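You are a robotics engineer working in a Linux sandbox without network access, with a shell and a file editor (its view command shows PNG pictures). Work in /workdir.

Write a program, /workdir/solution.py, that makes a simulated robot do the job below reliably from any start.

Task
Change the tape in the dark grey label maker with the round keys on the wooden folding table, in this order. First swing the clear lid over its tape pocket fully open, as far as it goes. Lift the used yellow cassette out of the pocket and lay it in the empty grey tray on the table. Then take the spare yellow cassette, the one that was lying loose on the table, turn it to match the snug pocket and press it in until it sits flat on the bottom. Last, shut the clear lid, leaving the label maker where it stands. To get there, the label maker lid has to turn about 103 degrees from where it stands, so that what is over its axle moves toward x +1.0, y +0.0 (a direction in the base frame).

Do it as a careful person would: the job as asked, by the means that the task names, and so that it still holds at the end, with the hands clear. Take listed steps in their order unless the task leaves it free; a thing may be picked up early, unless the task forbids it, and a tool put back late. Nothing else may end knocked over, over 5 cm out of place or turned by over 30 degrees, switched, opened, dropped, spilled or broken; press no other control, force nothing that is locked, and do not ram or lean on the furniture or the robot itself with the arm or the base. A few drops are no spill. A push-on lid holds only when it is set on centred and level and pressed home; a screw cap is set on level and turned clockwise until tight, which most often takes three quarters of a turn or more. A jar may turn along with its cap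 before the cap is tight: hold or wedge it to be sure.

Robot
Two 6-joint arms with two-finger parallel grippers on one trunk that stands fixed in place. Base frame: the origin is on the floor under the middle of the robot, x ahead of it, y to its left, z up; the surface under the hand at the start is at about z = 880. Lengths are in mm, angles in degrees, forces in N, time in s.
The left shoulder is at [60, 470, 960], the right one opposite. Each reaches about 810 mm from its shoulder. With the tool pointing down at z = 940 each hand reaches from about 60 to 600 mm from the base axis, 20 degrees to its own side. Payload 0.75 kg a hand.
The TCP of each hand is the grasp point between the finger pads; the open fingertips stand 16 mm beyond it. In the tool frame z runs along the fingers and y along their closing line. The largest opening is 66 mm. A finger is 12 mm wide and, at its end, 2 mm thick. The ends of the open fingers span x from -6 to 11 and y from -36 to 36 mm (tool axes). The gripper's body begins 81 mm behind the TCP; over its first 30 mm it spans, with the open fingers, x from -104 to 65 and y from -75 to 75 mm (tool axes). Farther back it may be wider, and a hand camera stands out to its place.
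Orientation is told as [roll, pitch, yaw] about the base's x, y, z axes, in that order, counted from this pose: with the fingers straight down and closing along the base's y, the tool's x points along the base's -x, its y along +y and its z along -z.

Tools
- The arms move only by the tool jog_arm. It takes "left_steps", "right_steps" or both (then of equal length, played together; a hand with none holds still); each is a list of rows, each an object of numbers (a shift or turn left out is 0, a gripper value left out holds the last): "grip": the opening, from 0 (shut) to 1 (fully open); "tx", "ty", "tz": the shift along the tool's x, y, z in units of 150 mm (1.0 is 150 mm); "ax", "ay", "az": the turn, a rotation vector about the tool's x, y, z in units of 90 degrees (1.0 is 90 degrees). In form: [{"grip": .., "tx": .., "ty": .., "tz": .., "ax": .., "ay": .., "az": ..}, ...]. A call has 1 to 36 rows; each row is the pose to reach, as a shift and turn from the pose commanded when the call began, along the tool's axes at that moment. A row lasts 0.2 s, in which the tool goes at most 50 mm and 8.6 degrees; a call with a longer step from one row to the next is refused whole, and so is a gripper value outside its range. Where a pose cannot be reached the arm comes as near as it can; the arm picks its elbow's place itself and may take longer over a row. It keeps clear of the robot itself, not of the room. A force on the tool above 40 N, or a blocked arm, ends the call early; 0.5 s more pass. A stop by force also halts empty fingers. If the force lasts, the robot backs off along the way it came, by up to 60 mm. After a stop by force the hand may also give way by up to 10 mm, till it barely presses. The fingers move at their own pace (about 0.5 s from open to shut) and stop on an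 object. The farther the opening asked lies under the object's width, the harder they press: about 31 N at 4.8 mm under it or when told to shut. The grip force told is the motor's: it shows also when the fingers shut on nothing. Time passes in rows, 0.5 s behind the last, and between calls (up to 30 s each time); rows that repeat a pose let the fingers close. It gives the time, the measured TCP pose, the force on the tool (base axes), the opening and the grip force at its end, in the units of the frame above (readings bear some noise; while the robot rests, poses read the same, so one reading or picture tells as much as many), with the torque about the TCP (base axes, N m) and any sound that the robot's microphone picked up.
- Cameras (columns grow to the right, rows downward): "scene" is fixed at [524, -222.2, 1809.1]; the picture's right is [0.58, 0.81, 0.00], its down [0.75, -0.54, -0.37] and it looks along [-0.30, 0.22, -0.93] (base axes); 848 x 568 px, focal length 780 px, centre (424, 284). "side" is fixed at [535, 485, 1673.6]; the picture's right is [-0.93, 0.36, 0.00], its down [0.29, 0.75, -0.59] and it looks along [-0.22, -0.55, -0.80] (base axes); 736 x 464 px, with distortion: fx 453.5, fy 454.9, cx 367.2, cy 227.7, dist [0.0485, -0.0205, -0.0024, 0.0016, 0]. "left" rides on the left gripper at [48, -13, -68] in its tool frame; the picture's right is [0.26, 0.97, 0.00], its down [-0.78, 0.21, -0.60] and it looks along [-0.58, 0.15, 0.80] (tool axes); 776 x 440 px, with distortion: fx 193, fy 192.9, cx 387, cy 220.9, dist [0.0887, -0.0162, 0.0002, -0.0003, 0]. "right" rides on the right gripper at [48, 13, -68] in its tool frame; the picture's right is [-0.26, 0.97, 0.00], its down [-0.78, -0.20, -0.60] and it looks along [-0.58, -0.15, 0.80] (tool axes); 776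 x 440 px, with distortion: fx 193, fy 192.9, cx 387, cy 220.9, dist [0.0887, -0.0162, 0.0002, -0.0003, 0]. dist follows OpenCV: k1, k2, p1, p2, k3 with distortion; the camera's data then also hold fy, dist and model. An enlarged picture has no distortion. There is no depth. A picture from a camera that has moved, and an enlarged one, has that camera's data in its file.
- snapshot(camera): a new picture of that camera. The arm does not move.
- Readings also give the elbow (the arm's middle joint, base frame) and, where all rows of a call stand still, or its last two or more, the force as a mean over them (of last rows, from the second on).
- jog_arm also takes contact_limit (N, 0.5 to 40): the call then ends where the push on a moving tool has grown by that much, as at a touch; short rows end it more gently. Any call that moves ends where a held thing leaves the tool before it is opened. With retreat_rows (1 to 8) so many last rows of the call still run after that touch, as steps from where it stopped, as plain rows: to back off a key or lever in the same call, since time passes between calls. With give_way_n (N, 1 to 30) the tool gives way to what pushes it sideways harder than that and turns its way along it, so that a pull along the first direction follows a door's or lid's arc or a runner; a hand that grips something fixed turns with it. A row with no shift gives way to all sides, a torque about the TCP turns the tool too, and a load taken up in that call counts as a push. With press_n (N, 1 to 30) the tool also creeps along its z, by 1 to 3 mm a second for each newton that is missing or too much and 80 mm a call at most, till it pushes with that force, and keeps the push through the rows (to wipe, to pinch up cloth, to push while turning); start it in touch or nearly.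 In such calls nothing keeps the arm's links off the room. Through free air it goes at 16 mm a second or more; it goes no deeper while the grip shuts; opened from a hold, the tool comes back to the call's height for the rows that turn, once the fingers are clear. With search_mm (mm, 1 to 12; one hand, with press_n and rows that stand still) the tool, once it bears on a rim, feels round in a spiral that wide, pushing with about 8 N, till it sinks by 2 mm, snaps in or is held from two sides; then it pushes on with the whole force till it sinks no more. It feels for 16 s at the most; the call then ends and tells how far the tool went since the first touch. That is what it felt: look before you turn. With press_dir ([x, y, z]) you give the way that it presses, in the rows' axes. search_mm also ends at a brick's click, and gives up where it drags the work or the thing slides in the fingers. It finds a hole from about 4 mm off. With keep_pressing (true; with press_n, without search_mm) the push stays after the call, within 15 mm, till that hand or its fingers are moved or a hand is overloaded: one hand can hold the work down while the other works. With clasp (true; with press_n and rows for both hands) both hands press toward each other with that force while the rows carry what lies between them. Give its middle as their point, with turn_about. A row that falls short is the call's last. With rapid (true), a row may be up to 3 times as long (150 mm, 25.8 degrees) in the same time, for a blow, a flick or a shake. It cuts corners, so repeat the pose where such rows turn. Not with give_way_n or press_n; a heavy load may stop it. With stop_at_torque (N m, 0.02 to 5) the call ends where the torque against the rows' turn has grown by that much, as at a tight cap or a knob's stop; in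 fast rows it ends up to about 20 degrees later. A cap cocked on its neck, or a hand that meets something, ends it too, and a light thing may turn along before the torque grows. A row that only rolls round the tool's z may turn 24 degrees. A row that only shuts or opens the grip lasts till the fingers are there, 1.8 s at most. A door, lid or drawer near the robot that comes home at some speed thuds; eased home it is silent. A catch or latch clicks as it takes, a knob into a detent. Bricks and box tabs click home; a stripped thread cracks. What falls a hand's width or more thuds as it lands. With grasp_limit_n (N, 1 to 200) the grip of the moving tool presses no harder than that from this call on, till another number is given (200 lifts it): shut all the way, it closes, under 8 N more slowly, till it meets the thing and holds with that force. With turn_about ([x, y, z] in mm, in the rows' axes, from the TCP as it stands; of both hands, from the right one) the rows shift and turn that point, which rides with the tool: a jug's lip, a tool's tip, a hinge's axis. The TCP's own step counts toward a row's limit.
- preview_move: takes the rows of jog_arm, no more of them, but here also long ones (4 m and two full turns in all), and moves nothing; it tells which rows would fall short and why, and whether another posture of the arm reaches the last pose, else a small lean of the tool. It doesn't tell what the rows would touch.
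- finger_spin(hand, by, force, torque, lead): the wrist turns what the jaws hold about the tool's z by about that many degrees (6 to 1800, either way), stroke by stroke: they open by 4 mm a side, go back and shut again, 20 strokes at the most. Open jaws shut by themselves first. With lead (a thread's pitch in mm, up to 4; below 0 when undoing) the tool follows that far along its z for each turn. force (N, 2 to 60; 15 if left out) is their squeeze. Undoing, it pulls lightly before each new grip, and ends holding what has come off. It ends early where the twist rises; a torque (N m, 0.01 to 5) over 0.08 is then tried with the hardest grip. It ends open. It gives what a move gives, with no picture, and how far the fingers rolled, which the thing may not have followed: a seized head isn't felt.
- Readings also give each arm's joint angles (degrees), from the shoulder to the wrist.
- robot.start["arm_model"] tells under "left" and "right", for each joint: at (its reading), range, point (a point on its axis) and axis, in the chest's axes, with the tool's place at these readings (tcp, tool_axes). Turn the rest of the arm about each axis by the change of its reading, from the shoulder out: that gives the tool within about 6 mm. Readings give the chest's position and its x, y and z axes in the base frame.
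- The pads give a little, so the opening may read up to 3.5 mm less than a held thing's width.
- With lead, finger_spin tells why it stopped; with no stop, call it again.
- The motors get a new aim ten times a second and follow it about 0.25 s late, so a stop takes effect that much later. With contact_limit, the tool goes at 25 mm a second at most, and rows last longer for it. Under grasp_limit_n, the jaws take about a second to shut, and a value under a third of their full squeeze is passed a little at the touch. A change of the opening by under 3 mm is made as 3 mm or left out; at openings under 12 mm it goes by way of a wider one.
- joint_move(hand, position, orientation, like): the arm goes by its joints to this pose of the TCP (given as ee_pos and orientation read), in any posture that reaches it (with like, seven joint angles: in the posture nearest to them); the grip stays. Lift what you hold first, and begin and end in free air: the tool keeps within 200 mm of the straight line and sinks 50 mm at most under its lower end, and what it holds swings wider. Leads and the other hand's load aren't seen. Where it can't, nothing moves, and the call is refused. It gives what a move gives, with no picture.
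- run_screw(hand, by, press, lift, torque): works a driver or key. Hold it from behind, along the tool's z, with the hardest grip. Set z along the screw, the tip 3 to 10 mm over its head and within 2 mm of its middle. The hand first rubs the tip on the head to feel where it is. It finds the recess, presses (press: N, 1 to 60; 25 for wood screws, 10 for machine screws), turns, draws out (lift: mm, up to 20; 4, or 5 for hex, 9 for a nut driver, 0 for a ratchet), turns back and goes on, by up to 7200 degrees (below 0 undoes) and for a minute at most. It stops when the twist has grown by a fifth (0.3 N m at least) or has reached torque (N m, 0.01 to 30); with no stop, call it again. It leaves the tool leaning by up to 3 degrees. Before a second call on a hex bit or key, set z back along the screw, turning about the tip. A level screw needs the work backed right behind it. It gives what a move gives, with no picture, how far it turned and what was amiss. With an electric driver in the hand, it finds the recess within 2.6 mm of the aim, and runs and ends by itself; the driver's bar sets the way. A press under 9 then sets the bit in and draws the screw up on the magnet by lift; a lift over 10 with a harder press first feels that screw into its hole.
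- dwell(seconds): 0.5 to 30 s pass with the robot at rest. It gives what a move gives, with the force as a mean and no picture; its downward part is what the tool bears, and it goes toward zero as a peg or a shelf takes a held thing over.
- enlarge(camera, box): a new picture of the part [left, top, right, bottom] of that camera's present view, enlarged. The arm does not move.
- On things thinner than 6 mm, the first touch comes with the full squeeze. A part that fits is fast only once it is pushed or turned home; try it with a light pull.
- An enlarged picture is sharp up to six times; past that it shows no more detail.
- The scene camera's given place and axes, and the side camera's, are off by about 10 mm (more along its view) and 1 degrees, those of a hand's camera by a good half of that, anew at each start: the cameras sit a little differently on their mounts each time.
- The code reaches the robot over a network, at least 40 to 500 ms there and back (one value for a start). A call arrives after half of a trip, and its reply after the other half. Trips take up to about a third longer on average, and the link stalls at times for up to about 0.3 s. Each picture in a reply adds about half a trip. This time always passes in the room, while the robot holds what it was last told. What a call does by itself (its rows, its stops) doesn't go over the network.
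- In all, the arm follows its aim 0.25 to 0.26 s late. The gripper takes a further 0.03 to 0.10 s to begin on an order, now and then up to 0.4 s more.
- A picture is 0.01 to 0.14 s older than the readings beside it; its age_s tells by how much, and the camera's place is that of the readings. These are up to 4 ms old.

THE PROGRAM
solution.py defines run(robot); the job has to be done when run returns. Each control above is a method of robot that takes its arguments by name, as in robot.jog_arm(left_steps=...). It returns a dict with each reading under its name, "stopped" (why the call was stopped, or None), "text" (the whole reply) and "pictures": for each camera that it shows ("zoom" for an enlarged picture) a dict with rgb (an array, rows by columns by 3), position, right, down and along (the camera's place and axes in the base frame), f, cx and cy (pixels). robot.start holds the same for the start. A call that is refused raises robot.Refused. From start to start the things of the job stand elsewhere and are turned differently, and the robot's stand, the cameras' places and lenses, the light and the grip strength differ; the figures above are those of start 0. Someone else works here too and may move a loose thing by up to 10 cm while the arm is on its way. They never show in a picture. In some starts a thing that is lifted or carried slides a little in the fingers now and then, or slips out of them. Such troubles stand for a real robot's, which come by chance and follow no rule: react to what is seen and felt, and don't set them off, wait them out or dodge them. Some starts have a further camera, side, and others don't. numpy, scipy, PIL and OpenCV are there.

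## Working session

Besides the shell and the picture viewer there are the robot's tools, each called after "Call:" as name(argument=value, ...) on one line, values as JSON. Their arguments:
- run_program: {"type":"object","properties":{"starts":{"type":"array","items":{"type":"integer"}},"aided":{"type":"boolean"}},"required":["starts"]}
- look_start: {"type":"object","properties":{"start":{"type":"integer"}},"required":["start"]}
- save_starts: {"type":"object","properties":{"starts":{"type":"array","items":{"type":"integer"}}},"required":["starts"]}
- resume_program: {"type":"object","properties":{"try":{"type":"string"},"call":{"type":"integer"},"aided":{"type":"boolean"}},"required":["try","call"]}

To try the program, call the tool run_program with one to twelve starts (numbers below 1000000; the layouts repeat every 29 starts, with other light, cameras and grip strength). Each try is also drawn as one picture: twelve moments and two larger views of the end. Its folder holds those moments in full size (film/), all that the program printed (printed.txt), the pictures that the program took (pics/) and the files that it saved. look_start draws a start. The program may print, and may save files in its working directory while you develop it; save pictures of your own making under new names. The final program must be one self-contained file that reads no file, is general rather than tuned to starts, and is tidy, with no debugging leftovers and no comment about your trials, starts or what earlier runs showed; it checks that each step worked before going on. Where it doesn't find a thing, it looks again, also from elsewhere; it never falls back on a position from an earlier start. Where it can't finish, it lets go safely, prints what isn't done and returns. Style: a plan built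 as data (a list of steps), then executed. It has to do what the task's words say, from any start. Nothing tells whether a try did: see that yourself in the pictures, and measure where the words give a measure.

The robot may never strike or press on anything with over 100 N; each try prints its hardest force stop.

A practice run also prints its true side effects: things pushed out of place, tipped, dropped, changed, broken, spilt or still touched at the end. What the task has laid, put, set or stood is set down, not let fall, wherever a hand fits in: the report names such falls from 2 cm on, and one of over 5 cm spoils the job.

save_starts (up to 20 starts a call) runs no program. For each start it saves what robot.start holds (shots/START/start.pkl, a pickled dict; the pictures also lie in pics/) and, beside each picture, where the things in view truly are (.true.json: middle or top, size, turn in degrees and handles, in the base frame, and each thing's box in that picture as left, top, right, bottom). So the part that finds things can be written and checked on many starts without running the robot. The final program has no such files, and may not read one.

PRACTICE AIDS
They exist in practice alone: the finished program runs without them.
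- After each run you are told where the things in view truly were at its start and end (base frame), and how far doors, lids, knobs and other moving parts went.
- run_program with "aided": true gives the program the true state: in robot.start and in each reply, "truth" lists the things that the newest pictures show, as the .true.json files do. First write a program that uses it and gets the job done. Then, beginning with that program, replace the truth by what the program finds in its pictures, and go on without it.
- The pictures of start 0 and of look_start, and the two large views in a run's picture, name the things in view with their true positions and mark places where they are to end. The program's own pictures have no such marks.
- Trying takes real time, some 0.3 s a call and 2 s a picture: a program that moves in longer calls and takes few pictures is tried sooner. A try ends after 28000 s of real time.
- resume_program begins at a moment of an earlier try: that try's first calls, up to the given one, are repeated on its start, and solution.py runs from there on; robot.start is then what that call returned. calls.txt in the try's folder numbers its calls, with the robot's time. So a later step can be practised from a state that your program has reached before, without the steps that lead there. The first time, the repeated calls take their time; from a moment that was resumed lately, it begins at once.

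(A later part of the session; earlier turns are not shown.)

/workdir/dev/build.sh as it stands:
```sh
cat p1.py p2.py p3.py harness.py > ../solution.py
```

```bash
cd /workdir/dev && cat p3.py
```

```text
# ---------------------------------------------------------------- ways to carry a cassette

CARRY_HEIGHT = 42
CLEARANCE = 15
SWING_HEIGHT = 120
# Resting places round the label maker, each with its cost: those in front lie near the table's edge.
Rest = namedtuple("Rest", "frame cost")
RESTS = [Rest(pose((x, y, 0)) @ yawed(yaw), cost) for x, y, yaw, cost in (
    (-195, 0, 0, 4), (-195, -50, 0, 4), (-195, 50, 0, 4), (-15, -125, 0, 0), (-15, -125, -30, 0),
    (-15, -125, -60, 0), (-15, -125, 90, 0), (-120, 135, 0, 0), (-120, 135, 90, 0))]

# The more a hand leans, the farther it reaches and the less deep it can grip.
Grasp = namedtuple("Grasp", "tool heading height width")
GRASPS = [Grasp(aim((0, 0, height), heading, lean, spin), heading, height, CASSETTE_SIZE[1 - heading // 90 % 2])
          for lean, height in ((12, 3.5), (22, 4), (27, 4.5), (31, 5), (35, 6), (38, 7.5))
          for heading in (0, 90, 180, 270) for spin in (0, 180)]
Transfer = namedtuple("Transfer", "cost arm grasp site target")


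class Planner:
    """Chooses the arm, the grasp and, where needed, a resting place on the way."""

    def __init__(self, world):
        self.world, self.arms, self.blocked = world, list(world.arms.values()), []

    def strain(self, arm, grasp, frame):
        """The cost and the joint angles of holding a cassette at the frame, or None."""
        tool = frame @ grasp.tool
        stretch = max(arm.stretch(tool), arm.stretch(raised(tool, 30)))
        jaws = np.vstack([f for back in range(8, -50, -8) for f in fingers(grasp.width + 8, back)])
        hand = place(tool, HAND)
        room = self.world.headroom(hand).min()
        if stretch > FULL_STRETCH or room < 3 or self.world.headroom(place(tool, jaws)).min() < 1:
            return None
        joints = arm.inverse(tool)
        if joints is None or arm.leeway(joints) < 10 or arm.inverse(arm.above(tool, SWING_HEIGHT), joints) is None:
            return None
        shortfalls = vec((stretch - 545) / 18, (14 - room) / 4, (46 + self.world.level - hand[:, 2].min()) / 6,
                         (25 - arm.leeway(joints)) / 8, (place(tool, arm.wrist) - frame[:3, 3])[0] / 50,
                         (40 - joints[4]) / 12)
        return np.square(shortfalls.clip(0)).sum(), joints

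    def handiest(self, frame):
        """The arm and the grasp that get at a cassette with the least strain."""
        options = [(strain[0], arm, grasp) for arm, grasp in itertools.product(self.arms, GRASPS)
                   if (strain := self.strain(arm, grasp, frame))]
        if not options:
            raise Failed("no hand can get at the cassette")
        return min(options, key=lambda option: option[0])[1:]

    def way(self, arm, hold, start, end, joints):
        """Tool poses that take a cassette from over one pose to over another, level and low."""
        start, end = (arm.above(tool, max(CARRY_HEIGHT + self.world.level - (tool @ hold)[2, 3], 0))
                      for tool in (start, end))
        change = arm.reach(end) - joints
        rough = arm.side * (change[5] - change[0])
        turn = rough + wrapped(yaw_of(end) - yaw_of(start) - rough)
        unturned = turned(end, -turn)
        poses = [turned(between(start, unturned, share), turn * share) for share in np.linspace(0, 1, 13)]
        load = np.vstack([HAND, place(hold, SOLE)])
        lacks = [CLEARANCE - self.world.headroom(place(tool, load), 12).min() for tool in poses]
        poses = [raised(tool, max(0, *lacks[max(i - 1, 0):i + 2])) for i, tool in enumerate(poses)]
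        for tool in poses:
            joints = arm.reach(tool, joints)
            if max(lacks) > 35 or arm.leeway(joints) < 6:
                raise Failed("the way is blocked")
        return poses

    def best(self, source, site, targets):
        """The easiest transfer from the source to one of the targets on the site, or None."""
        options = []
        for arm, grasp in itertools.product(self.arms, GRASPS):
            first = self.strain(arm, grasp, source)
            for target in targets if first else ():
                last = self.strain(arm, grasp, self.world.frame(site) @ target)
                if last:
                    cost = first[0] + last[0] + abs(last[1] - first[1]).sum() / 150
                    cost += (norm(target[:2, 3]) / 20) ** 2 if site == "tray" else 0
                    cost += 8 * sum(grasp.heading == other.heading for other in self.blocked)
                    options.append((Transfer(cost, arm, grasp, site, target), first[1]))
        for transfer, joints in sorted(options, key=lambda option: option[0].cost):
            ends = (frame @ transfer.grasp.tool for frame in (source, self.world.frame(site) @ transfer.target))
            try:
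                self.way(transfer.arm, inv(transfer.grasp.tool), *ends, joints)
            except Failed:
                continue
            return transfer
        return None

    def first_leg(self, source, site, targets, rests):
        """The next transfer: straight to a target, or else to the best of the resting places."""
        direct = self.best(source, site, targets)
        legs = [(direct.cost, direct)] if direct else []
        if not direct or direct.cost > 10:
            for rest, cost in rests():
                there = self.best(source, "maker", [rest, rest @ yawed(180)])
                onward = there and self.best(self.world.frame("maker") @ rest, site, targets)
                if onward:
                    legs.append((8 + cost + there.cost + onward.cost, there))
        if not legs:
            raise Failed("no hand can take the cassette there")
        return min(legs, key=lambda leg: leg[0])[1]


# ---------------------------------------------------------------- the job

IN_POCKET = [POCKET, POCKET @ yawed(180)]
IN_TRAY = [pose((0, y, TRAY_FLOOR)) @ yawed(yaw) for y in (0, -25, 25) for yaw in range(0, 360, 30)]
LID_TOP = 47.6


class Job:
    def __init__(self, robot):
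        self.world = World(robot)
        self.planner = Planner(self.world)
        self.arms = list(self.world.arms.values())
        self.parked, self.calibrated, self.dropped = set(), set(), set()
        self.way_back = None
        self.seated = self.latched = False

    # -- getting about and looking

    def approach(self, arm, goal, opening):
        self.parked.discard(arm)
        if arm.opening != opening:
            arm.grip(opening)
        arm.swing_to(arm.drawn_in(goal, max(arm.stretch(goal) - FULL_STRETCH + 20, 0) * 1.3))

    def park(self, arm):
        if arm in self.parked:
            return
        arm.lift_off()
        if arm.pushing is not None:
            arm.move(raised(arm.now, 12))
        low = self.world.level + SWING_HEIGHT + 15 - arm.tip[2]
        if low > 10:
            arm.move(arm.above(arm.now, min(low, 30)), arm.above(arm.now, low), pace=16)
        arm.swing_to(aim((170, arm.side * 270, self.world.level + 210), lean=15))
        self.parked.add(arm)

    def park_all(self):
        for arm in self.arms:
            self.park(arm)

    def viewpoints(self):
        """Cameras to look with, one after the other: the fixed ones, then the hands over the table."""
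        self.park_all()
        yield from self.world.fixed_cameras
        for arm in self.arms:
            for y in (120, 330):
                self.approach(arm, aim((330, arm.side * y, self.world.level + 200), lean=5), FULL_OPENING)
                yield arm.hand
            self.park(arm)

    def locate(self, name):
        """Measure where a thing is now; search for it if it is not where it was."""
        for camera in self.viewpoints():
            known = name in self.world.nodes and name not in self.dropped
            if known and self.world.look(camera, name) or self.world.find(camera, name):
                self.dropped.discard(name)
                return
        raise Failed(f"the {name} is not to be seen")

    def see(self, arm, name, *more, **options):
        if not self.world.look(arm.hand, name, *more, **options):
            raise Failed(f"the {arm.hand} hand does not see the {name} where it was")

    def near_and_far(self):
        maker = self.world.frame("maker")[:3, 3]
        return sorted(self.arms, key=lambda arm: norm(arm.shoulder - maker) - 20 * arm.side)

    def survey(self):
        self.park_all()
        for arm in self.arms:
            for lean in (15, 30, 5):
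                if arm not in self.calibrated:
                    arm.swing_to(aim((170 + 3 * abs(lean - 15), arm.side * 270, self.world.level + 210), lean=lean))
                    if self.world.calibrate(arm):
                        self.calibrated.add(arm)
        self.locate("maker")
        self.world.put("used", "maker", self.world.frame("maker") @ POCKET, LYING / 5)
        self.locate("tray")
        self.locate("spare")

    def surveyed(self):
        return len(self.calibrated) == 2 and {"maker", "tray", "spare"} <= self.world.nodes.keys()

    # -- the lid

    def lid_angle(self):
        for camera in self.world.fixed_cameras:
            angle = self.world.lid_angle(camera)
            if angle is not None:
                return angle
        return None

    def at_lid(self, arm, angle, point, lean=45):
        """The pose with the fingertips at a point of the lid's frame, the hand off to its own side."""
        tip = place(pose(HINGE, (0, angle, 0)), vec(*point) * (1, arm.side, 1))
        return arm.leaning(self.world.frame("maker") @ pose(tip, (0, -8, 0)), -90 * arm.side, lean, 180)

    def hold_down(self, arm, force):
        def touch():
            display = self.world.frame("maker") @ pose((-64, 20 * arm.side, 40.5))
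            return arm.leaning(display, -55 * arm.side, 40, 90 * arm.side)

        self.approach(arm, arm.above(touch(), 100), 0)
        self.see(arm, "maker")
        arm.move(raised(touch(), 25))
        self.see(arm, "maker")
        arm.settle(raised(touch(), 4), within=2)
        arm.press(force)

    def pull_handle(self, arm, start, end):
        def grip(angle):
            return self.at_lid(arm, angle, HANDLE) @ pose((0, 0, 7))

        self.approach(arm, raised(grip(start), 60) @ pose((0, 0, -50)), 32)
        self.see(arm, "maker")
        arm.move(grip(start) @ pose((0, 0, -35)))
        self.see(arm, "maker")
        arm.settle(grip(start))
        arm.grip(0)
        try:
            if not 4 < arm.width < 12:
                raise Failed("the fingers missed the lid's handle")
            level = arm.tip[2]
            for pull in range(9, 64, 9):
                arm.move(raised(grip(start), pull), pace=4, free=False)
                if arm.tip[2] > level + 5:
                    break
            sweep = np.arange(end, start, -4)[::-1]
            sweep = sweep[np.argmin([norm(arm.miss(grip(angle))) for angle in sweep]):]
            for part in np.array_split(sweep, 4):
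                arm.move(*map(grip, part), pace=4, free=False)
            if arm.width < 4 or norm(arm.miss(grip(end))) > 15:
                raise Failed("the lid did not follow its handle")
        finally:
            arm.move(arm.now, free=False)
            arm.grip(18)
            arm.move(arm.now @ pose((0, 0, -30)))
        arm.move(pose((0, 75 * arm.side, 5)) @ arm.now)
        arm.grip(0)

    def lower_lid(self, arm):
        """Swing the lid down from wherever it stands, with the fingertips behind it."""
        beside, behind = (self.at_lid(arm, WIDE_OPEN, (-75, y, 25), 50) for y in (100, 50))
        self.approach(arm, raised(beside, 40), 0)
        self.see(arm, "maker")
        arm.move(beside, behind)
        sweep = np.linspace(WIDE_OPEN, 5, 11)
        arm.move(*(self.at_lid(arm, a, (-73, 48, 5), min(30 + a / 3, 50)) for a in sweep), pace=6, free=False)

    def open_lid(self, attempt):
        self.locate("maker")
        angle = self.lid_angle() if attempt else 0
        arm, holder = self.near_and_far()
        if angle is None:
            self.lower_lid(arm)
            self.park(arm)
            angle = 0
        self.hold_down(holder, 18 + 4 * attempt)
        if angle < 45:
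            self.pull_handle(arm, max(angle, 0), 58)
            angle = 58
        else:
            self.approach(arm, raised(self.at_lid(arm, angle, (-75, 100, -25)), 40), 0)
            self.see(arm, "maker")
        arm.move(self.at_lid(arm, angle, (-75, 95, -25)), self.at_lid(arm, angle, (-75, 50, -25)))
        sweep = np.linspace(min(angle, WIDE_OPEN - 5), WIDE_OPEN + 1 + 3 * attempt, 6)
        arm.move(*(self.at_lid(arm, a, (-75, 50, -5)) for a in sweep), pace=5, free=False)
        arm.move(self.at_lid(arm, WIDE_OPEN, (-75, 50, -25)), self.at_lid(arm, WIDE_OPEN, (-75, 105, -25)))
        self.park(arm)

    def lid_is_open(self):
        return (self.lid_angle() or 0) > WIDE_OPEN - 2.6

    def shut_lid(self, attempt):
        self.locate("maker")
        arm = self.near_and_far()[0]
        arm.heard = ""
        self.lower_lid(arm)
        self.see(arm, "maker")
        touch = self.at_lid(arm, 0, (-73, 48, LID_TOP - HINGE[2]), 30)
        for force in (8, 15, 21, 27):
            arm.press(force)
            if "click" in arm.heard:
                break
        self.latched = "click" in arm.heard or abs(arm.miss(touch)[2]) < 2

    def lid_is_shut(self):
        return self.latched and (self.lid_angle() or 0) < 10

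    # -- the cassettes

    def rests(self):
        maker = self.world.frame("maker")
        view = self.world.picture("scene", place(maker, box((-240, 110), (-210, 200), (0,))))
        for part in MAKER[-2:]:
            view.cover(place(self.world.relative("maker", "scene camera"), part.corners))
        return [rest for rest in RESTS if self.world.is_bare(view, maker @ rest.frame)]

    def pick(self, name, arm, grasp):
        world = self.world
        planned = world.frame(name)
        self.approach(arm, arm.above(planned @ grasp.tool, SWING_HEIGHT), min(grasp.width + 16, FULL_OPENING))
        for height in (None, 32):
            if height:
                arm.move(arm.above(world.frame(name) @ grasp.tool, height))
            if world.nodes[name][0] == "maker":
                self.see(arm, "maker")
            self.see(arm, name, (LYING / 20, LYING, TUMBLED / 3))
            if not self.planner.strain(arm, grasp, world.frame(name)):
                raise Failed(f"the {name} cassette does not lie as it did")
        tool = world.frame(name) @ grasp.tool
        arm.settle(raised(tool, CASSETTE_SIZE[2] + 6 - grasp.height), within=1.2)
        if arm.sink(tool) > 5:
            self.planner.blocked.append(grasp)
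            raise Failed(f"the fingers did not get down beside the {name} cassette")
        arm.grip(0)
        if abs(arm.width + 1 - grasp.width) > 4:
            arm.grip(FULL_OPENING)
            raise Failed(f"the fingers missed the {name} cassette")
        self.way_back = Transfer(0, arm, grasp, "table", world.relative(name, "table"))
        world.put(name, arm.hand, arm.now @ inv(grasp.tool), HELD)
        arm.move(raised(tool, 32), pace=8)
        self.check_hold(name, arm, grasp)

    def check_hold(self, name, arm, grasp):
        if arm.width < grasp.width - 8:
            raise Failed(f"the {name} cassette slipped out of the fingers")
        self.world.look(arm.hand, name, (HELD / 2, HELD * 2), radius=0)

    def carry(self, name, transfer):
        world, (_, arm, grasp, site, target) = self.world, transfer

        def goal():
            return world.frame(site) @ target @ inv(world.relative(name, arm.hand))

        def travel():
            arm.move(*self.planner.way(arm, world.relative(name, arm.hand), arm.now, goal(), arm.posture), pace=14)

        travel()
        if site in SHAPES and not world.look(arm.hand, site, least=0.7 if site == "tray" else None):
            before = world.frame(site)
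            seen = any(world.look(camera, site) or world.find(camera, site) for camera in world.fixed_cameras)
            if norm((world.frame(site) - before)[:2, 3]) > 10:
                travel()
            if site == "maker" or not seen:
                self.see(arm, site, least=0.45)
        self.check_hold(name, arm, grasp)
        arm.settle(raised(goal(), 28), within=2)
        self.check_hold(name, arm, grasp)
        end = goal()
        if arm.sink(raised(end, -2.5), within=4.5) > 7.5:
            raise Failed(f"the {name} cassette did not get down to its place")
        arm.grip(min(grasp.width + 16, FULL_OPENING))
        world.put(name, site, world.frame(site) @ target, LYING / 10)
        arm.move(raised(end, 30), pace=7)

    def bring(self, name, site, targets):
        """Take a cassette to one of the targets on a site, by way of a resting place if need be."""
        for _ in range(3):
            self.locate(site)
            self.locate(name)
            transfer = self.planner.first_leg(self.world.frame(name), site, targets, self.rests)
            self.pick(name, transfer.arm, transfer.grasp)
            self.carry(name, transfer)
            self.planner.blocked.clear()
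            if any(transfer.target is target for target in targets):
                return

    def lies_in(self, name, site, half, floor):
        frame = self.world.relative(name, site)
        corners = place(frame, CASSETTE[0].corners)
        return (abs(corners[:, :2]) < half).all() and abs(frame[2, 3] - floor) < 3 and tilt_of(frame) < 5

    def remove_used(self, attempt):
        self.bring("used", "tray", IN_TRAY)

    def used_is_in_tray(self):
        self.locate("tray")
        self.locate("used")
        return self.lies_in("used", "tray", (58, 88), TRAY_FLOOR)

    def insert_spare(self, attempt):
        self.bring("spare", "maker", IN_POCKET)

    def spare_matches_pocket(self):
        turn = wrapped(yaw_of(self.world.relative("spare", "maker")), 180)
        return abs(turn) < 8 and self.lies_in("spare", "maker", (34, 44), POCKET[2, 3])

    def spare_is_in_pocket(self):
        self.locate("maker")
        self.locate("spare")
        return self.spare_matches_pocket()

    def seat_spare(self, attempt):
        world = self.world
        arm, grasp = self.planner.handiest(world.frame("maker") @ POCKET)

        def touch():
            top = place(world.relative("spare", "maker"), (0, 0, CASSETTE_SIZE[2] + 2))
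            return world.frame("maker") @ pose(top - (0, 0, grasp.height)) @ grasp.tool

        self.approach(arm, arm.above(touch(), SWING_HEIGHT), 0)
        self.see(arm, "maker")
        arm.move(raised(touch(), 30))
        self.see(arm, "maker")
        arm.settle(raised(touch(), 7), within=3)
        arm.press(8 + 7 * attempt)
        arm.lift_off()
        arm.move(arm.above(touch(), 50))
        self.see(arm, "maker")
        self.see(arm, "spare", (TUMBLED / 8,))
        self.seated = self.spare_matches_pocket()

    def spare_is_seated(self):
        return self.seated

    # -- after each step

    def let_go(self):
        """Put back what a hand still holds, or else set it down, and take both hands clear."""
        world = self.world
        for name, arm in world.held().items():
            arm.grip(0)
            if arm.width > CASSETTE_SIZE[0] - 8:
                try:
                    self.carry(name, self.way_back)
                    continue
                except Failed as trouble:
                    print(f"putting the {name} cassette back: {trouble}")
            if arm.width > CASSETTE_SIZE[0] - 8:
                arm.sink(raised(arm.now, -world.clearance(world.frame(name)) - 2.5), within=4.5)
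                arm.grip(FULL_OPENING)
            world.put(name, "table", world.frame(name), LYING)
            self.dropped.add(name)
        self.park_all()


Step = namedtuple("Step", "words do check tries")
PLAN = [
    Step("find the label maker, the tray and the spare cassette", lambda job, _: job.survey(), Job.surveyed, 2),
    Step("swing the lid fully open", Job.open_lid, Job.lid_is_open, 3),
    Step("lay the used cassette in the tray", Job.remove_used, Job.used_is_in_tray, 5),
    Step("put the spare cassette in the pocket", Job.insert_spare, Job.spare_is_in_pocket, 5),
    Step("press the spare cassette flat", Job.seat_spare, Job.spare_is_seated, 3),
    Step("shut the lid", Job.shut_lid, Job.lid_is_shut, 3),
]


def carry_out(robot, job, step):
    """Do a step, take the hands clear and check it, till it holds or its tries are used up."""
    def guarded(action, *arguments):
        try:
            return action(job, *arguments)
        except (Failed, robot.Refused) as trouble:
            print(f"{step.words}: {trouble}")
            return False

    for attempt in range(step.tries):
        guarded(step.do, attempt)
        guarded(Job.let_go)
        if guarded(step.check):
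            return True
        print(f"{step.words}: not done yet")
    return False


def run(robot):
    job = Job(robot)
    for number, step in enumerate(PLAN):
        if not carry_out(robot, job, step):
            print("Not done:", "; ".join(rest.words for rest in PLAN[number:]))
            return
    print("The tape is changed and the lid is shut.")
```

```bash
cd /workdir/dev && sh build.sh && cat harness.py && cat brief.py && ls ../runs | tail -20
```

```text
# ======================= dev harness
import pickle, traceback, sys
np.set_printoptions(precision=1, suppress=True, linewidth=200)
LOG = []
def log(*a): LOG.append(' '.join(str(x) for x in a).replace('np.float64', ''))
class Recorder:
    def __init__(s, robot):
        s._r = robot; s.start = robot.start; s.Refused = robot.Refused; s.calls = [('start', {}, dict(robot.start))]; s.T = {}
        s._note(robot.start)
    def _note(s, r):
        for t in r.get('truth') or []: s.T[t['name']] = t
    def __getattr__(s, name):
        def call(**k):
            try: r = getattr(s._r, name)(**k)
            except s.Refused as e:
                s.calls.append((name, k, 'refused:' + str(e))); raise
            s.calls.append((name, k, dict(r))); s._note(r); return r
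        return call
    def fresh(s):
        t = s.truth(); old = getattr(s, '_old', '') if '_old' in s.__dict__ else ''; s._old = t
        return '' if t == old else t
    def truth(s):
        T = s.T
        if not T: return ''
        g = lambda n, k: T.get(n, {}).get(k); i = lambda v: [int(x) for x in v] if v else None
        c = lambda n: f"{i(g(n,'centre'))} {g(n,'yaw')} t{g(n,'tilt')}"
        return f"| lid {g('label maker lid','now')} bay {i(g('label maker tape bay','top'))} {g('label maker tape bay','yaw')} t{g('label maker','tilt')} U{c('label tape cassette')} S{c('spare tape cassette')}".replace('.0 ', ' ').replace(', ', ',')
def _wrap(cls, name, after):
    f = getattr(cls, name)
    def g(self, *a, **k):
        try: r = f(self, *a, **k)
        except Exception as e:
            log(len(REC.calls) - 1, '!!', name, repr(e)); raise
        after(self, r, *a, **k); return r
    setattr(cls, name, g)
LAST = [0]
def _arm(tag):
    def after(a, r, *args, **k):
        w = JOB[0].world; rep = REC.calls[-1][2]
        if a.hand + '_ft_force' not in rep or tag == 'lift_off' and LAST[0] == len(REC.calls): return
        LAST[0] = len(REC.calls)
        goal = args[-1] if tag in ('move', 'swing_to') else None
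        tip = place(inv(w.frame('maker')), a.tip) if 'maker' in w.nodes else a.tip
        log(len(REC.calls) - 1, tag, a.hand[0], tip, f'e{a.miss(goal)}' if goal is not None else '', f'w{a.width}', f"F{np.array(rep[a.hand + '_ft_force']).round()}", *[f"other{np.array(rep[o.hand + '_ft_force']).round()}" for o in w.arms.values() if o is not a and o.bearing is not None], rep.get('heard') or '', REC.fresh())
    return after
for _n in ('move', 'press', 'grip', 'swing_to', 'lift_off'): _wrap(Arm, _n, _arm(_n))
SH = []
_wrap(World, 'align', lambda w, r, *a: SH.append(f'{r[0]:.2f}'))
def _obs(w, r, view, name, parts, *a, **k):
    F = w.frame(name); par = w.nodes.get(name, (None,))[0]
    rel = inv(GRASP[0].tool @ w.relative(name, par)) if par in w.arms and name in SHAPES else None
    log(len(REC.calls) - 1, '  obs', view.camera, name, 'OK' if r else 'NO', ','.join(SH), F[:3, 3], round(yaw_of(F), 1), f't{tilt_of(F):.1f}', '' if rel is None else f'hold {rel[:3,3]} {turn_of(rel)}'); SH.clear()
_wrap(World, 'observe', _obs)
_wrap(World, 'lid_angle', lambda w, r, c: log(len(REC.calls) - 1, '  lid', c, r, REC.truth()))
GRASP = [None]
def _leg(p, t, *a, **k):
    GRASP[0] = t.grasp; z = t.grasp.tool[:3, 2]
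    log('  plan', t.arm.hand, 'cost', round(t.cost, 1), 'head', round(np.degrees(np.arctan2(z[1], z[0]))), 'lean', round(tilt_of(t.grasp.tool)), 'spin', 180 * (t.grasp.tool[2, 0] > 0), t.site, t.target[:3, 3], round(yaw_of(t.target)))
_wrap(Planner, 'first_leg', _leg)
JOB = [None]
_init = Job.__init__
def _i(self, robot): JOB[0] = self; _init(self, robot)
Job.__init__ = _i
_carry = carry_out
def carry_out(robot, job, step):
    log('==', step.words); return _carry(robot, job, step)
_run = run
def run(robot):
    global REC
    REC = Recorder(robot); LOG.clear()
    try: _run(REC)
    except Exception: traceback.print_exc(file=sys.stdout)
    finally:
        if not globals().get('REPLAY'):
            pickle.dump(REC.calls, open('calls.pkl', 'wb')); open('log.txt', 'w').write('\n'.join(LOG) + '\n')
import sys,re
for f in sys.argv[1:]:
    print('#',f); L=open(f+'/log.txt').read().split('\n')
    for l in L:
        m=re.search(r'obs \w+ \w+ OK ([\d.,]+)',l)
        if 'NO' in l or '!!' in l or 'plan' in l or (m and max(map(float,m.group(1).split(',')))<.56): print('  ',l[:200])
        elif '  lid ' in l: print('  ',l[:42])
    F=[max(0,sum(float(x)**2 for x in m.split())**.5) for l in L for m in re.findall(r'F\[(.*?)\]',l)]; print('   maxF',round(max(F)))
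014_start18
014_start2
014_start3
014_start6
015_start29
015_start33
015_start35
015_start38
015_start45
015_start47
016_start4
016_start5
016_start58
016_start8
017_start11
017_start12
017_start14
017_start15
017_start58
017_start8
```

Call:
run_program(starts=[87,44,67,74,64,32], aided=true)

```text
start 87: the program ran to its end; ended at 254 s after 170 calls; force stops 0; side effects: none; picture: runs/018_start87/film.png
truly, at the start (base frame, mm): label maker lid middle [458.0, 100.0, 925.0], turned to -0.0 degrees (shut 0.0, open 105.0); label tape cassette middle [460.0, 100.0, 905.0], turned -90.0 degrees; odds and ends tray middle [311.0, -193.0, 895.0], turned -128.0 degrees; spare tape cassette middle [398.0, 282.0, 889.0], turned -17.0 degrees; label maker tape bay top [460.0, 100.0, 896.0], turned -90.0 degrees; label maker socks key middle [357.0, 140.0, 923.0], slid to -0.0 (shut 0.0, open 4.0); label maker power key middle [322.0, 135.0, 923.0], slid to -0.0 (shut 0.0, open 4.0); label maker print key middle [322.0, 65.0, 923.0], slid to -0.0 (shut 0.0, open 4.0); label maker towels key middle [357.0, 100.0, 923.0], slid to -0.0 (shut 0.0, open 4.0); label maker sheets key middle [357.0, 60.0, 923.0], slid to -0.0 (shut 0.0, open 4.0); label maker middle [400.0, 60.0, 900.0], turned -90.0 degrees; stain brush middle [520.0, 290.0, 897.0], turned -80.0 degrees; sponge middle [520.0, 420.0, 896.0]; label maker plug middle [640.0, 225.0, 894.0], turned 0.0 degrees; brass door key middle [635.0, 295.0, 881.0], turned -70.0 degrees; label maker cord middle [610.0, 112.0, 890.0]
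truly, at the end (base frame, mm): label maker lid middle [458.0, 99.0, 925.0], turned to -0.0 degrees (shut 0.0, open 105.0); label tape cassette middle [313.0, -198.0, 893.0], turned -158.0 degrees; odds and ends tray middle [314.0, -200.0, 895.0], turned -128.0 degrees; spare tape cassette middle [460.0, 100.0, 905.0], turned -90.0 degrees; label maker tape bay top [460.0, 99.0, 896.0], turned -90.0 degrees; label maker power key middle [322.0, 135.0, 923.0], slid to -0.0 (shut 0.0, open 4.0); label maker socks key middle [357.0, 140.0, 923.0], slid to -0.0 (shut 0.0, open 4.0); label maker towels key middle [357.0, 100.0, 923.0], slid to -0.0 (shut 0.0, open 4.0); label maker print key middle [322.0, 65.0, 923.0], slid to -0.0 (shut 0.0, open 4.0); yellow dishcloth middle [343.0, -402.0, 881.0], its own corners [[249.0, -308.0, 881.0], [236.0, -476.0, 881.0], [432.0, -492.0, 883.0], [446.0, -325.0, 881.0]], 100% lying open; label maker sheets key middle [357.0, 60.0, 923.0], slid to -0.0 (shut 0.0, open 4.0); label maker middle [400.0, 60.0, 900.0], turned -90.0 degrees; stain brush middle [520.0, 290.0, 897.0], turned -80.0 degrees; kitchen scale tare button middle [514.0, -335.0, 899.0], slid to -0.0 (shut 0.0, open 2.0); sponge middle [520.0, 420.0, 896.0]; stain kit drawer middle [447.0, 310.0, 750.0], slid to 0.0 (shut 0.0, open 336.0)
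truly, parts that move: label maker lid turns from 0 (shut) to 105 (open) degrees: -0 at the start, -0 to 105 on the way, -0 at the end; label maker socks key slides from 0 (shut) to 4 (open) mm: -0 at the start, -0 to -0 on the way, -0 at the end; label maker power key slides from 0 (shut) to 4 (open) mm: -0 at the start, -0 to -0 on the way, -0 at the end; label maker print key slides from 0 (shut) to 4 (open) mm: -0 at the start, -0 to -0 on the way, -0 at the end; label maker towels key slides from 0 (shut) to 4 (open) mm: -0 at the start, -0 to -0 on the way, -0 at the end; label maker sheets key slides from 0 (shut) to 4 (open) mm: -0 at the start, -0 to -0 on the way, -0 at the end; kitchen scale tare button slides from 0 (shut) to 2 (open) mm: -0 at the start, -0 to -0 on the way, -0 at the end; stain kit drawer slides from 0 (shut) to 336 (open) mm: 0 at the start, 0 to 0 on the way, 0 at the end
The tape is changed and the lid is shut.

start 44: the program ran to its end; ended at 339 s after 203 calls; force stops 0; side effects: none; picture: runs/018_start44/film.png
truly, at the start (base frame, mm): label maker lid middle [458.0, 50.0, 925.0], turned to -0.0 degrees (shut 0.0, open 105.0); label tape cassette middle [460.0, 50.0, 905.0], turned -90.0 degrees; odds and ends tray middle [307.0, -191.0, 895.0], turned -173.0 degrees; spare tape cassette middle [378.0, 330.0, 889.0], turned -14.0 degrees; label maker tape bay top [460.0, 50.0, 896.0], turned -90.0 degrees; label maker print key middle [322.0, 15.0, 923.0], slid to -0.0 (shut 0.0, open 4.0); label maker power key middle [322.0, 85.0, 923.0], slid to -0.0 (shut 0.0, open 4.0); label maker sheets key middle [357.0, 10.0, 923.0], slid to -0.0 (shut 0.0, open 4.0); label maker socks key middle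 [357.0, 90.0, 923.0], slid to -0.0 (shut 0.0, open 4.0); label maker towels key middle [357.0, 50.0, 923.0], slid to -0.0 (shut 0.0, open 4.0); label maker middle [400.0, 10.0, 900.0], turned -90.0 degrees; stain brush middle [520.0, 240.0, 897.0], turned -80.0 degrees; sock drawer middle [447.0, -180.0, 750.0], slid to -0.0 (shut 0.0, open 336.0); yellow dishcloth middle [343.0, -452.0, 881.0], its own corners [[249.0, -358.0, 881.0], [236.0, -526.0, 881.0], [432.0, -542.0, 883.0], [446.0, -375.0, 881.0]], 100% lying open; sponge middle [520.0, 370.0, 896.0]; kitchen scale tare button middle [514.0, -385.0, 899.0], slid to -0.0 (shut 0.0, open 2.0)
truly, at the end (base frame, mm): label maker lid middle [458.0, 51.0, 925.0], turned to -0.0 degrees (shut 0.0, open 105.0); label tape cassette middle [306.0, -192.0, 893.0], turned -113.0 degrees; odds and ends tray middle [306.0, -193.0, 895.0], turned -173.0 degrees; spare tape cassette middle [460.0, 51.0, 905.0], turned -90.0 degrees; label maker tape bay top [460.0, 51.0, 896.0], turned -90.0 degrees; label maker power key middle [322.0, 86.0, 923.0], slid to -0.0 (shut 0.0, open 4.0); label maker socks key middle [357.0, 91.0, 923.0], slid to -0.0 (shut 0.0, open 4.0); yellow dishcloth middle [343.0, -452.0, 881.0], its own corners [[249.0, -358.0, 881.0], [236.0, -526.0, 881.0], [432.0, -542.0, 883.0], [446.0, -375.0, 881.0]], 100% lying open; label maker towels key middle [357.0, 51.0, 923.0], slid to -0.0 (shut 0.0, open 4.0); label maker print key middle [322.0, 16.0, 923.0], slid to -0.0 (shut 0.0, open 4.0); label maker sheets key middle [357.0, 11.0, 923.0], slid to -0.0 (shut 0.0, open 4.0); label maker middle [400.0, 11.0, 900.0], turned -90.0 degrees; stain brush middle [520.0, 240.0, 897.0], turned -80.0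 degrees; kitchen scale tare button middle [514.0, -385.0, 899.0], slid to -0.0 (shut 0.0, open 2.0); sponge middle [520.0, 370.0, 896.0]; stain kit drawer middle [447.0, 260.0, 750.0], slid to 0.0 (shut 0.0, open 336.0)
truly, parts that move: label maker lid turns from 0 (shut) to 105 (open) degrees: -0 at the start, -0 to 105 on the way, -0 at the end; label maker print key slides from 0 (shut) to 4 (open) mm: -0 at the start, -0 to -0 on the way, -0 at the end; label maker power key slides from 0 (shut) to 4 (open) mm: -0 at the start, -0 to -0 on the way, -0 at the end; label maker sheets key slides from 0 (shut) to 4 (open) mm: -0 at the start, -0 to -0 on the way, -0 at the end; label maker socks key slides from 0 (shut) to 4 (open) mm: -0 at the start, -0 to -0 on the way, -0 at the end; label maker towels key slides from 0 (shut) to 4 (open) mm: -0 at the start, -0 to -0 on the way, -0 at the end; sock drawer slides from 0 (shut) to 336 (open) mm: -0 at the start, -0 to -0 on the way, -0 at the end; kitchen scale tare button slides from 0 (shut) to 2 (open) mm: -0 at the start, -0 to -0 on the way, -0 at the end
lay the used cassette in the tray: the left hand does not see the maker where it was
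lay the used cassette in the tray: not done yet
The tape is changed and the lid is shut.

start 67: the program ran to its end; ended at 327 s after 167 calls; force stops 0; side effects: none; picture: runs/018_start67/film.png
truly, at the start (base frame, mm): label maker lid middle [458.0, -50.0, 925.0], turned to -0.0 degrees (shut 0.0, open 105.0); label tape cassette middle [460.0, -50.0, 905.0], turned -90.0 degrees; odds and ends tray middle [326.0, -333.0, 895.0], turned 82.0 degrees; spare tape cassette middle [412.0, 154.0, 889.0], turned -120.0 degrees; label maker tape bay top [460.0, -50.0, 896.0], turned -90.0 degrees; label maker print key middle [322.0, -85.0, 923.0], slid to -0.0 (shut 0.0, open 4.0); label maker sheets key middle [357.0, -90.0, 923.0], slid to -0.0 (shut 0.0, open 4.0); label maker towels key middle [357.0, -50.0, 923.0], slid to -0.0 (shut 0.0, open 4.0); label maker power key middle [322.0, -15.0, 923.0], slid to -0.0 (shut 0.0, open 4.0); label maker socks key middle [357.0, -10.0, 923.0], slid to -0.0 (shut 0.0, open 4.0); label maker middle [400.0, -90.0, 900.0], turned -90.0 degrees; stain brush middle [520.0, 140.0, 897.0], turned -80.0 degrees; label maker cord middle [610.0, -38.0, 890.0]; sponge middle [520.0, 270.0, 896.0]; kitchen scale tare button middle [514.0, -485.0, 899.0], slid to -0.0 (shut 0.0, open 2.0); label maker plug middle [640.0, 75.0, 894.0], turned 0.0 degrees
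truly, at the end (base frame, mm): label maker lid middle [459.0, -49.0, 925.0], turned to -0.0 degrees (shut 0.0, open 105.0); label tape cassette middle [327.0, -332.0, 893.0], turned -159.0 degrees; odds and ends tray middle [326.0, -333.0, 895.0], turned 82.0 degrees; spare tape cassette middle [463.0, -48.0, 905.0], turned -88.0 degrees; label maker tape bay top [462.0, -49.0, 896.0], turned -89.0 degrees; label maker print key middle [325.0, -88.0, 923.0], slid to -0.0 (shut 0.0, open 4.0); label maker sheets key middle [360.0, -92.0, 923.0], slid to -0.0 (shut 0.0, open 4.0); label maker towels key middle [359.0, -52.0, 923.0], slid to -0.0 (shut 0.0, open 4.0); label maker power key middle [323.0, -18.0, 923.0], slid to -0.0 (shut 0.0, open 4.0); label maker socks key middle [358.0, -12.0, 923.0], slid to -0.0 (shut 0.0, open 4.0); label maker middle [403.0, -91.0, 900.0], turned -89.0 degrees; yellow dishcloth middle [343.0, -552.0, 881.0], its own corners [[249.0, -458.0, 881.0], [236.0, -626.0, 881.0], [432.0, -642.0, 883.0], [446.0, -475.0, 881.0]], 100% lying open; sponge middle [520.0, 270.0, 896.0]; stain brush middle [520.0, 140.0, 897.0], turned -80.0 degrees; sock drawer middle [447.0, -280.0, 750.0], slid to -0.0 (shut 0.0, open 336.0)
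truly, parts that move: label maker lid turns from 0 (shut) to 105 (open) degrees: -0 at the start, -0 to 105 on the way, -0 at the end; label maker print key slides from 0 (shut) to 4 (open) mm: -0 at the start, -0 to -0 on the way, -0 at the end; label maker sheets key slides from 0 (shut) to 4 (open) mm: -0 at the start, -0 to -0 on the way, -0 at the end; label maker towels key slides from 0 (shut) to 4 (open) mm: -0 at the start, -0 to -0 on the way, -0 at the end; label maker power key slides from 0 (shut) to 4 (open) mm: -0 at the start, -0 to -0 on the way, -0 at the end; label maker socks key slides from 0 (shut) to 4 (open) mm: -0 at the start, -0 to -0 on the way, -0 at the end; kitchen scale tare button slides from 0 (shut) to 2 (open) mm: -0 at the start, -0 to -0 on the way, -0 at the end; sock drawer slides from 0 (shut) to 336 (open) mm: -0 at the start, -0 to -0 on the way, -0 at the end
The tape is changed and the lid is shut.

start 74: the program ran to its end; ended at 215 s after 155 calls; force stops 0; side effects: none; picture: runs/018_start74/film.png
truly, at the start (base frame, mm): label maker lid middle [508.0, 0.0, 925.0], turned to -0.0 degrees (shut 0.0, open 105.0); label tape cassette middle [510.0, 0.0, 905.0], turned -90.0 degrees; odds and ends tray middle [414.0, -286.0, 895.0], turned -88.0 degrees; spare tape cassette middle [357.0, 153.0, 889.0], turned 148.0 degrees; label maker tape bay top [510.0, 0.0, 896.0], turned -90.0 degrees; label maker power key middle [372.0, 35.0, 923.0], slid to -0.0 (shut 0.0, open 4.0); label maker print key middle [372.0, -35.0, 923.0], slid to -0.0 (shut 0.0, open 4.0); label maker socks key middle [407.0, 40.0, 923.0], slid to -0.0 (shut 0.0, open 4.0); label maker sheets key middle [407.0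, -40.0, 923.0], slid to -0.0 (shut 0.0, open 4.0); label maker towels key middle [407.0, 0.0, 923.0], slid to -0.0 (shut 0.0, open 4.0); label maker middle [450.0, -40.0, 900.0], turned -90.0 degrees; stain brush middle [570.0, 190.0, 897.0], turned -80.0 degrees; sponge middle [570.0, 320.0, 896.0]
truly, at the end (base frame, mm): label maker lid middle [508.0, 0.0, 925.0], turned to -0.0 degrees (shut 0.0, open 105.0); label tape cassette middle [414.0, -284.0, 893.0], turned -119.0 degrees; odds and ends tray middle [414.0, -286.0, 895.0], turned -88.0 degrees; spare tape cassette middle [510.0, 2.0, 905.0], turned 89.0 degrees; label maker tape bay top [511.0, 0.0, 896.0], turned -90.0 degrees; label maker power key middle [373.0, 36.0, 923.0], slid to -0.0 (shut 0.0, open 4.0); label maker print key middle [372.0, -34.0, 923.0], slid to -0.0 (shut 0.0, open 4.0); label maker socks key middle [408.0, 40.0, 923.0], slid to -0.0 (shut 0.0, open 4.0); label maker sheets key middle [407.0, -40.0, 923.0], slid to -0.0 (shut 0.0, open 4.0); yellow dishcloth middle [393.0, -502.0, 881.0], its own corners [[299.0, -408.0, 881.0], [286.0, -576.0, 881.0], [482.0, -592.0, 883.0], [496.0, -425.0, 881.0]], 100% lying open; label maker towels key middle [408.0, 0.0, 923.0], slid to -0.0 (shut 0.0, open 4.0); label maker middle [450.0, -40.0, 900.0], turned -90.0 degrees
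truly, parts that move: label maker lid turns from 0 (shut) to 105 (open) degrees: -0 at the start, -0 to 105 on the way, -0 at the end; label maker power key slides from 0 (shut) to 4 (open) mm: -0 at the start, -0 to -0 on the way, -0 at the end; label maker print key slides from 0 (shut) to 4 (open) mm: -0 at the start, -0 to -0 on the way, -0 at the end; label maker socks key slides from 0 (shut) to 4 (open) mm: -0 at the start, -0 to -0 on the way, -0 at the end; label maker sheets key slides from 0 (shut) to 4 (open) mm: -0 at the start, -0 to -0 on the way, -0 at the end; label maker towels key slides from 0 (shut) to 4 (open) mm: -0 at the start, -0 to -0 on the way, -0 at the end; kitchen scale tare button slides from 0 (shut) to 2 (open) mm: -0 at the start, -0 to -0 on the way, -0 at the end; clothes peg leg turns from 0 (shut) to 22 (open) degrees: -0 at the start, -0 to -0 on the way, -0 at the end
The tape is changed and the lid is shut.

start 64: the program ran to its end; ended at 250 s after 170 calls; force stops 0; side effects: none; picture: runs/018_start64/film.png
truly, at the start (base frame, mm): label maker lid middle [508.0, 50.0, 925.0], turned to -0.0 degrees (shut 0.0, open 105.0); label tape cassette middle [510.0, 50.0, 905.0], turned -90.0 degrees; odds and ends tray middle [378.0, -253.0, 895.0], turned 157.0 degrees; spare tape cassette middle [481.0, 174.0, 889.0], turned 154.0 degrees; label maker tape bay top [510.0, 50.0, 896.0], turned -90.0 degrees; label maker power key middle [372.0, 85.0, 923.0], slid to -0.0 (shut 0.0, open 4.0); label maker print key middle [372.0, 15.0, 923.0], slid to -0.0 (shut 0.0, open 4.0); label maker sheets key middle [407.0, 10.0, 923.0], slid to -0.0 (shut 0.0, open 4.0); label maker socks key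 middle [407.0, 90.0, 923.0], slid to -0.0 (shut 0.0, open 4.0); label maker towels key middle [407.0, 50.0, 923.0], slid to -0.0 (shut 0.0, open 4.0); label maker middle [450.0, 10.0, 900.0], turned -90.0 degrees; stain brush middle [570.0, 240.0, 897.0], turned -80.0 degrees; sponge middle [570.0, 370.0, 896.0]; yellow dishcloth middle [393.0, -452.0, 881.0], its own corners [[299.0, -358.0, 881.0], [286.0, -526.0, 881.0], [482.0, -542.0, 883.0], [496.0, -375.0, 881.0]], 100% lying open
truly, at the end (base frame, mm): label maker lid middle [508.0, 50.0, 925.0], turned to -0.0 degrees (shut 0.0, open 105.0); label tape cassette middle [377.0, -252.0, 893.0], turned -142.0 degrees; odds and ends tray middle [376.0, -255.0, 895.0], turned 157.0 degrees; spare tape cassette middle [512.0, 48.0, 905.0], turned -90.0 degrees; label maker tape bay top [510.0, 50.0, 896.0], turned -90.0 degrees; label maker power key middle [372.0, 86.0, 923.0], slid to -0.0 (shut 0.0, open 4.0); label maker socks key middle [407.0, 91.0, 923.0], slid to -0.0 (shut 0.0, open 4.0); yellow dishcloth middle [393.0, -452.0, 881.0], its own corners [[299.0, -358.0, 881.0], [286.0, -526.0, 881.0], [482.0, -542.0, 883.0], [496.0, -375.0, 881.0]], 100% lying open; label maker towels key middle [407.0, 51.0, 923.0], slid to -0.0 (shut 0.0, open 4.0); label maker print key middle [372.0, 16.0, 923.0], slid to -0.0 (shut 0.0, open 4.0); label maker sheets key middle [406.0, 11.0, 923.0], slid to -0.0 (shut 0.0, open 4.0); label maker middle [449.0, 10.0, 900.0], turned -90.0 degrees; stain brush middle [570.0, 240.0, 897.0], turned -80.0 degrees
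truly, parts that move: label maker lid turns from 0 (shut) to 105 (open) degrees: -0 at the start, -0 to 105 on the way, -0 at the end; label maker power key slides from 0 (shut) to 4 (open) mm: -0 at the start, -0 to -0 on the way, -0 at the end; label maker print key slides from 0 (shut) to 4 (open) mm: -0 at the start, -0 to -0 on the way, -0 at the end; label maker sheets key slides from 0 (shut) to 4 (open) mm: -0 at the start, -0 to -0 on the way, -0 at the end; label maker socks key slides from 0 (shut) to 4 (open) mm: -0 at the start, -0 to -0 on the way, -0 at the end; label maker towels key slides from 0 (shut) to 4 (open) mm: -0 at the start, -0 to -0 on the way, -0 at the end; kitchen scale tare button slides from 0 (shut) to 2 (open) mm: -0 at the start, -0 to -0 on the way, -0 at the end; sock drawer slides from 0 (shut) to 336 (open) mm: -0 at the start, -0 to -0 on the way, -0 at the end
The tape is changed and the lid is shut.

start 32: the program ran to its end; ended at 303 s after 165 calls; force stops 0; side effects: none; picture: runs/018_start32/film.png
truly, at the start (base frame, mm): label maker lid middle [458.0, 50.0, 925.0], turned to -0.0 degrees (shut 0.0, open 105.0); label tape cassette middle [460.0, 50.0, 905.0], turned -90.0 degrees; odds and ends tray middle [358.0, -246.0, 895.0], turned -143.0 degrees; spare tape cassette middle [352.0, 239.0, 889.0], turned -5.0 degrees; label maker tape bay top [460.0, 50.0, 896.0], turned -90.0 degrees; label maker power key middle [322.0, 85.0, 923.0], slid to -0.0 (shut 0.0, open 4.0); label maker socks key middle [357.0, 90.0, 923.0], slid to -0.0 (shut 0.0, open 4.0); label maker print key middle [322.0, 15.0, 923.0], slid to -0.0 (shut 0.0, open 4.0); label maker towels key middle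 [357.0, 50.0, 923.0], slid to -0.0 (shut 0.0, open 4.0); label maker sheets key middle [357.0, 10.0, 923.0], slid to -0.0 (shut 0.0, open 4.0); label maker middle [400.0, 10.0, 900.0], turned -90.0 degrees; stain brush middle [520.0, 240.0, 897.0], turned -80.0 degrees; label maker cord middle [610.0, 62.0, 890.0]; sponge middle [520.0, 370.0, 896.0]; label maker plug middle [640.0, 175.0, 894.0], turned 0.0 degrees; kitchen scale tare button middle [514.0, -385.0, 899.0], slid to -0.0 (shut 0.0, open 2.0)
truly, at the end (base frame, mm): label maker lid middle [456.0, 49.0, 925.0], turned to -0.0 degrees (shut 0.0, open 105.0); label tape cassette middle [358.0, -246.0, 893.0], turned -143.0 degrees; odds and ends tray middle [358.0, -246.0, 895.0], turned -143.0 degrees; spare tape cassette middle [457.0, 49.0, 905.0], turned -91.0 degrees; label maker tape bay top [458.0, 49.0, 896.0], turned -91.0 degrees; label maker power key middle [320.0, 86.0, 923.0], slid to -0.0 (shut 0.0, open 4.0); label maker socks key middle [355.0, 91.0, 923.0], slid to -0.0 (shut 0.0, open 4.0); label maker towels key middle [355.0, 51.0, 923.0], slid to -0.0 (shut 0.0, open 4.0); yellow dishcloth middle [343.0, -452.0, 881.0], its own corners [[249.0, -358.0, 881.0], [236.0, -526.0, 881.0], [432.0, -542.0, 883.0], [446.0, -375.0, 881.0]], 100% lying open; label maker print key middle [319.0, 16.0, 923.0], slid to -0.0 (shut 0.0, open 4.0); label maker sheets key middle [354.0, 11.0, 923.0], slid to -0.0 (shut 0.0, open 4.0); label maker middle [397.0, 10.0, 900.0], turned -91.0 degrees; stain brush middle [520.0, 240.0, 897.0], turned -80.0 degrees; sponge middle [520.0, 370.0, 896.0]; kitchen scale tare button middle [514.0, -385.0, 899.0], slid to -0.0 (shut 0.0, open 2.0); stain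 kit drawer middle [447.0, 260.0, 750.0], slid to 0.0 (shut 0.0, open 336.0)
truly, parts that move: label maker lid turns from 0 (shut) to 105 (open) degrees: -0 at the start, -0 to 105 on the way, -0 at the end; label maker power key slides from 0 (shut) to 4 (open) mm: -0 at the start, -0 to -0 on the way, -0 at the end; label maker socks key slides from 0 (shut) to 4 (open) mm: -0 at the start, -0 to -0 on the way, -0 at the end; label maker print key slides from 0 (shut) to 4 (open) mm: -0 at the start, -0 to -0 on the way, -0 at the end; label maker towels key slides from 0 (shut) to 4 (open) mm: -0 at the start, -0 to -0 on the way, -0 at the end; label maker sheets key slides from 0 (shut) to 4 (open) mm: -0 at the start, -0 to -0 on the way, -0 at the end; kitchen scale tare button slides from 0 (shut) to 2 (open) mm: -0 at the start, -0 to -0 on the way, -0 at the end; stain kit drawer slides from 0 (shut) to 336 (open) mm: 0 at the start, 0 to 0 on the way, 0 at the end
The tape is changed and the lid is shut.
```

```bash
cd /workdir/dev; python brief.py ../runs/018_start* | head -80
```

```text
# ../runs/018_start32
   60   lid scene 104.87462963650623 | lid 10
     plan left cost 0.5 head 0 lean 27 spin 0 maker [-195.  -50.    0.] 0
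     plan right cost 0.7 head 0 lean 22 spin 180 tray [0. 0. 4.] 0
   94   obs right maker OK 0.47,0.47,0.47,0.47,0.10,0.09,0.06 [457.   50.5 880.5] 0.1 t0.1 
     plan left cost 1.0 head 0 lean 27 spin 0 maker [ 0.  0. 16.] 0
   163   lid scene None | lid -0 bay [458,49,
   165   lid side None | lid -0 bay [458,49,8
   maxF 26
# ../runs/018_start44
   62   lid scene 104.70430394486898 | lid 10
     plan left cost 0.5 head 0 lean 22 spin 180 maker [-195.  -50.    0.] 0
   80   obs left maker NO 0.35,0.00,0.35,0.00,0.35,0.35 [459.5  54.6 881.8] -0.4 t0.1 
   80   obs left maker NO 0.35,0.09,0.35,0.00,0.35,0.35 [459.5  54.6 881.8] -0.4 t0.1 
   82   obs left maker NO 0.35,0.35,0.00,0.35,0.00,0.35 [459.2  54.8 881.7] -0.1 t0.1 
   82   obs left maker NO 0.34,0.35,0.10,0.35,0.09,0.35 [459.2  54.8 881.7] -0.1 t0.1 
     plan left cost 0.5 head 0 lean 27 spin 0 maker [-195.  -50.    0.] 0
     plan right cost 0.6 head 0 lean 27 spin 0 tray [0. 0. 4.] 60
     plan left cost 1.0 head 0 lean 27 spin 0 maker [ 0.  0. 16.] 0
   201   lid scene None | lid -0 bay [460,51,
   203   lid side None | lid -0 bay [460,51,8
   maxF 25
# ../runs/018_start64
   57   lid scene 104.66378456864605 | lid 10
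     plan left cost 1.7 head 0 lean 31 spin 0 maker [-195.  -50.    0.] 0
     plan right cost 0.7 head 0 lean 27 spin 0 tray [0. 0. 4.] -120
     plan left cost 4.2 head 180 lean 31 spin 0 maker [ 0.  0. 16.] 180
   168   lid scene None | lid -0 bay [510,50,
   170   lid side None | lid -0 bay [510,50,8
   maxF 30
# ../runs/018_start67
   58   lid scene 104.68653809898213 | lid 10
     plan right cost 1.2 head 0 lean 27 spin 0 tray [0. 0. 4.] -60
     plan left cost 1.0 head 0 lean 12 spin 0 maker [-195.   50.    0.] 0
     plan right cost 0.5 head 0 lean 27 spin 0 maker [ 0.  0. 16.] 0
   165   lid scene None | lid -0 bay [462,-49
   167   lid side None | lid -0 bay [462,-49,
   maxF 26
# ../runs/018_start74
   59   lid scene 104.53932568964885 | lid 10
     plan right cost 14.0 head 0 lean 35 spin 0 tray [0. 0. 4.] -30
   80   obs right used OK 0.46 [506.7  -2.  926.6] 0.0 t1.9 hold [-1.3  0.1 -3.2] [-0.2 -1.1  0.1]
     plan left cost 12.7 head 0 lean 35 spin 0 maker [ 0.  0. 16.] 0
   108   obs left spare OK 0.51 [355.4 151.  906.6] 57.5 t13.2 hold [ 2.3 -0.1  4.6] [ -0.5 -12.8   0. ]
   153   lid scene None | lid -0 bay [511,0,8
   155   lid side None | lid -0 bay [511,0,89
   maxF 39
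# ../runs/018_start87
   61   lid scene 105.60808686804626 | lid 10
     plan left cost 2.4 head 0 lean 22 spin 0 maker [ -15. -125.    0.] -60
     plan right cost 0.9 head 90 lean 22 spin 0 tray [0. 0. 4.] -30
   98   obs right maker OK 0.48,0.21,0.23,0.20,0.29,0.48,0.29 [460.6 103.1 882.2] -0.3 t0.1 
     plan left cost 0.8 head 0 lean 27 spin 0 maker [ 0.  0. 16.] 0
   168   lid scene None | lid -0 bay [460,99,
   170   lid side None | lid -0 bay [460,99,8
   maxF 30
```

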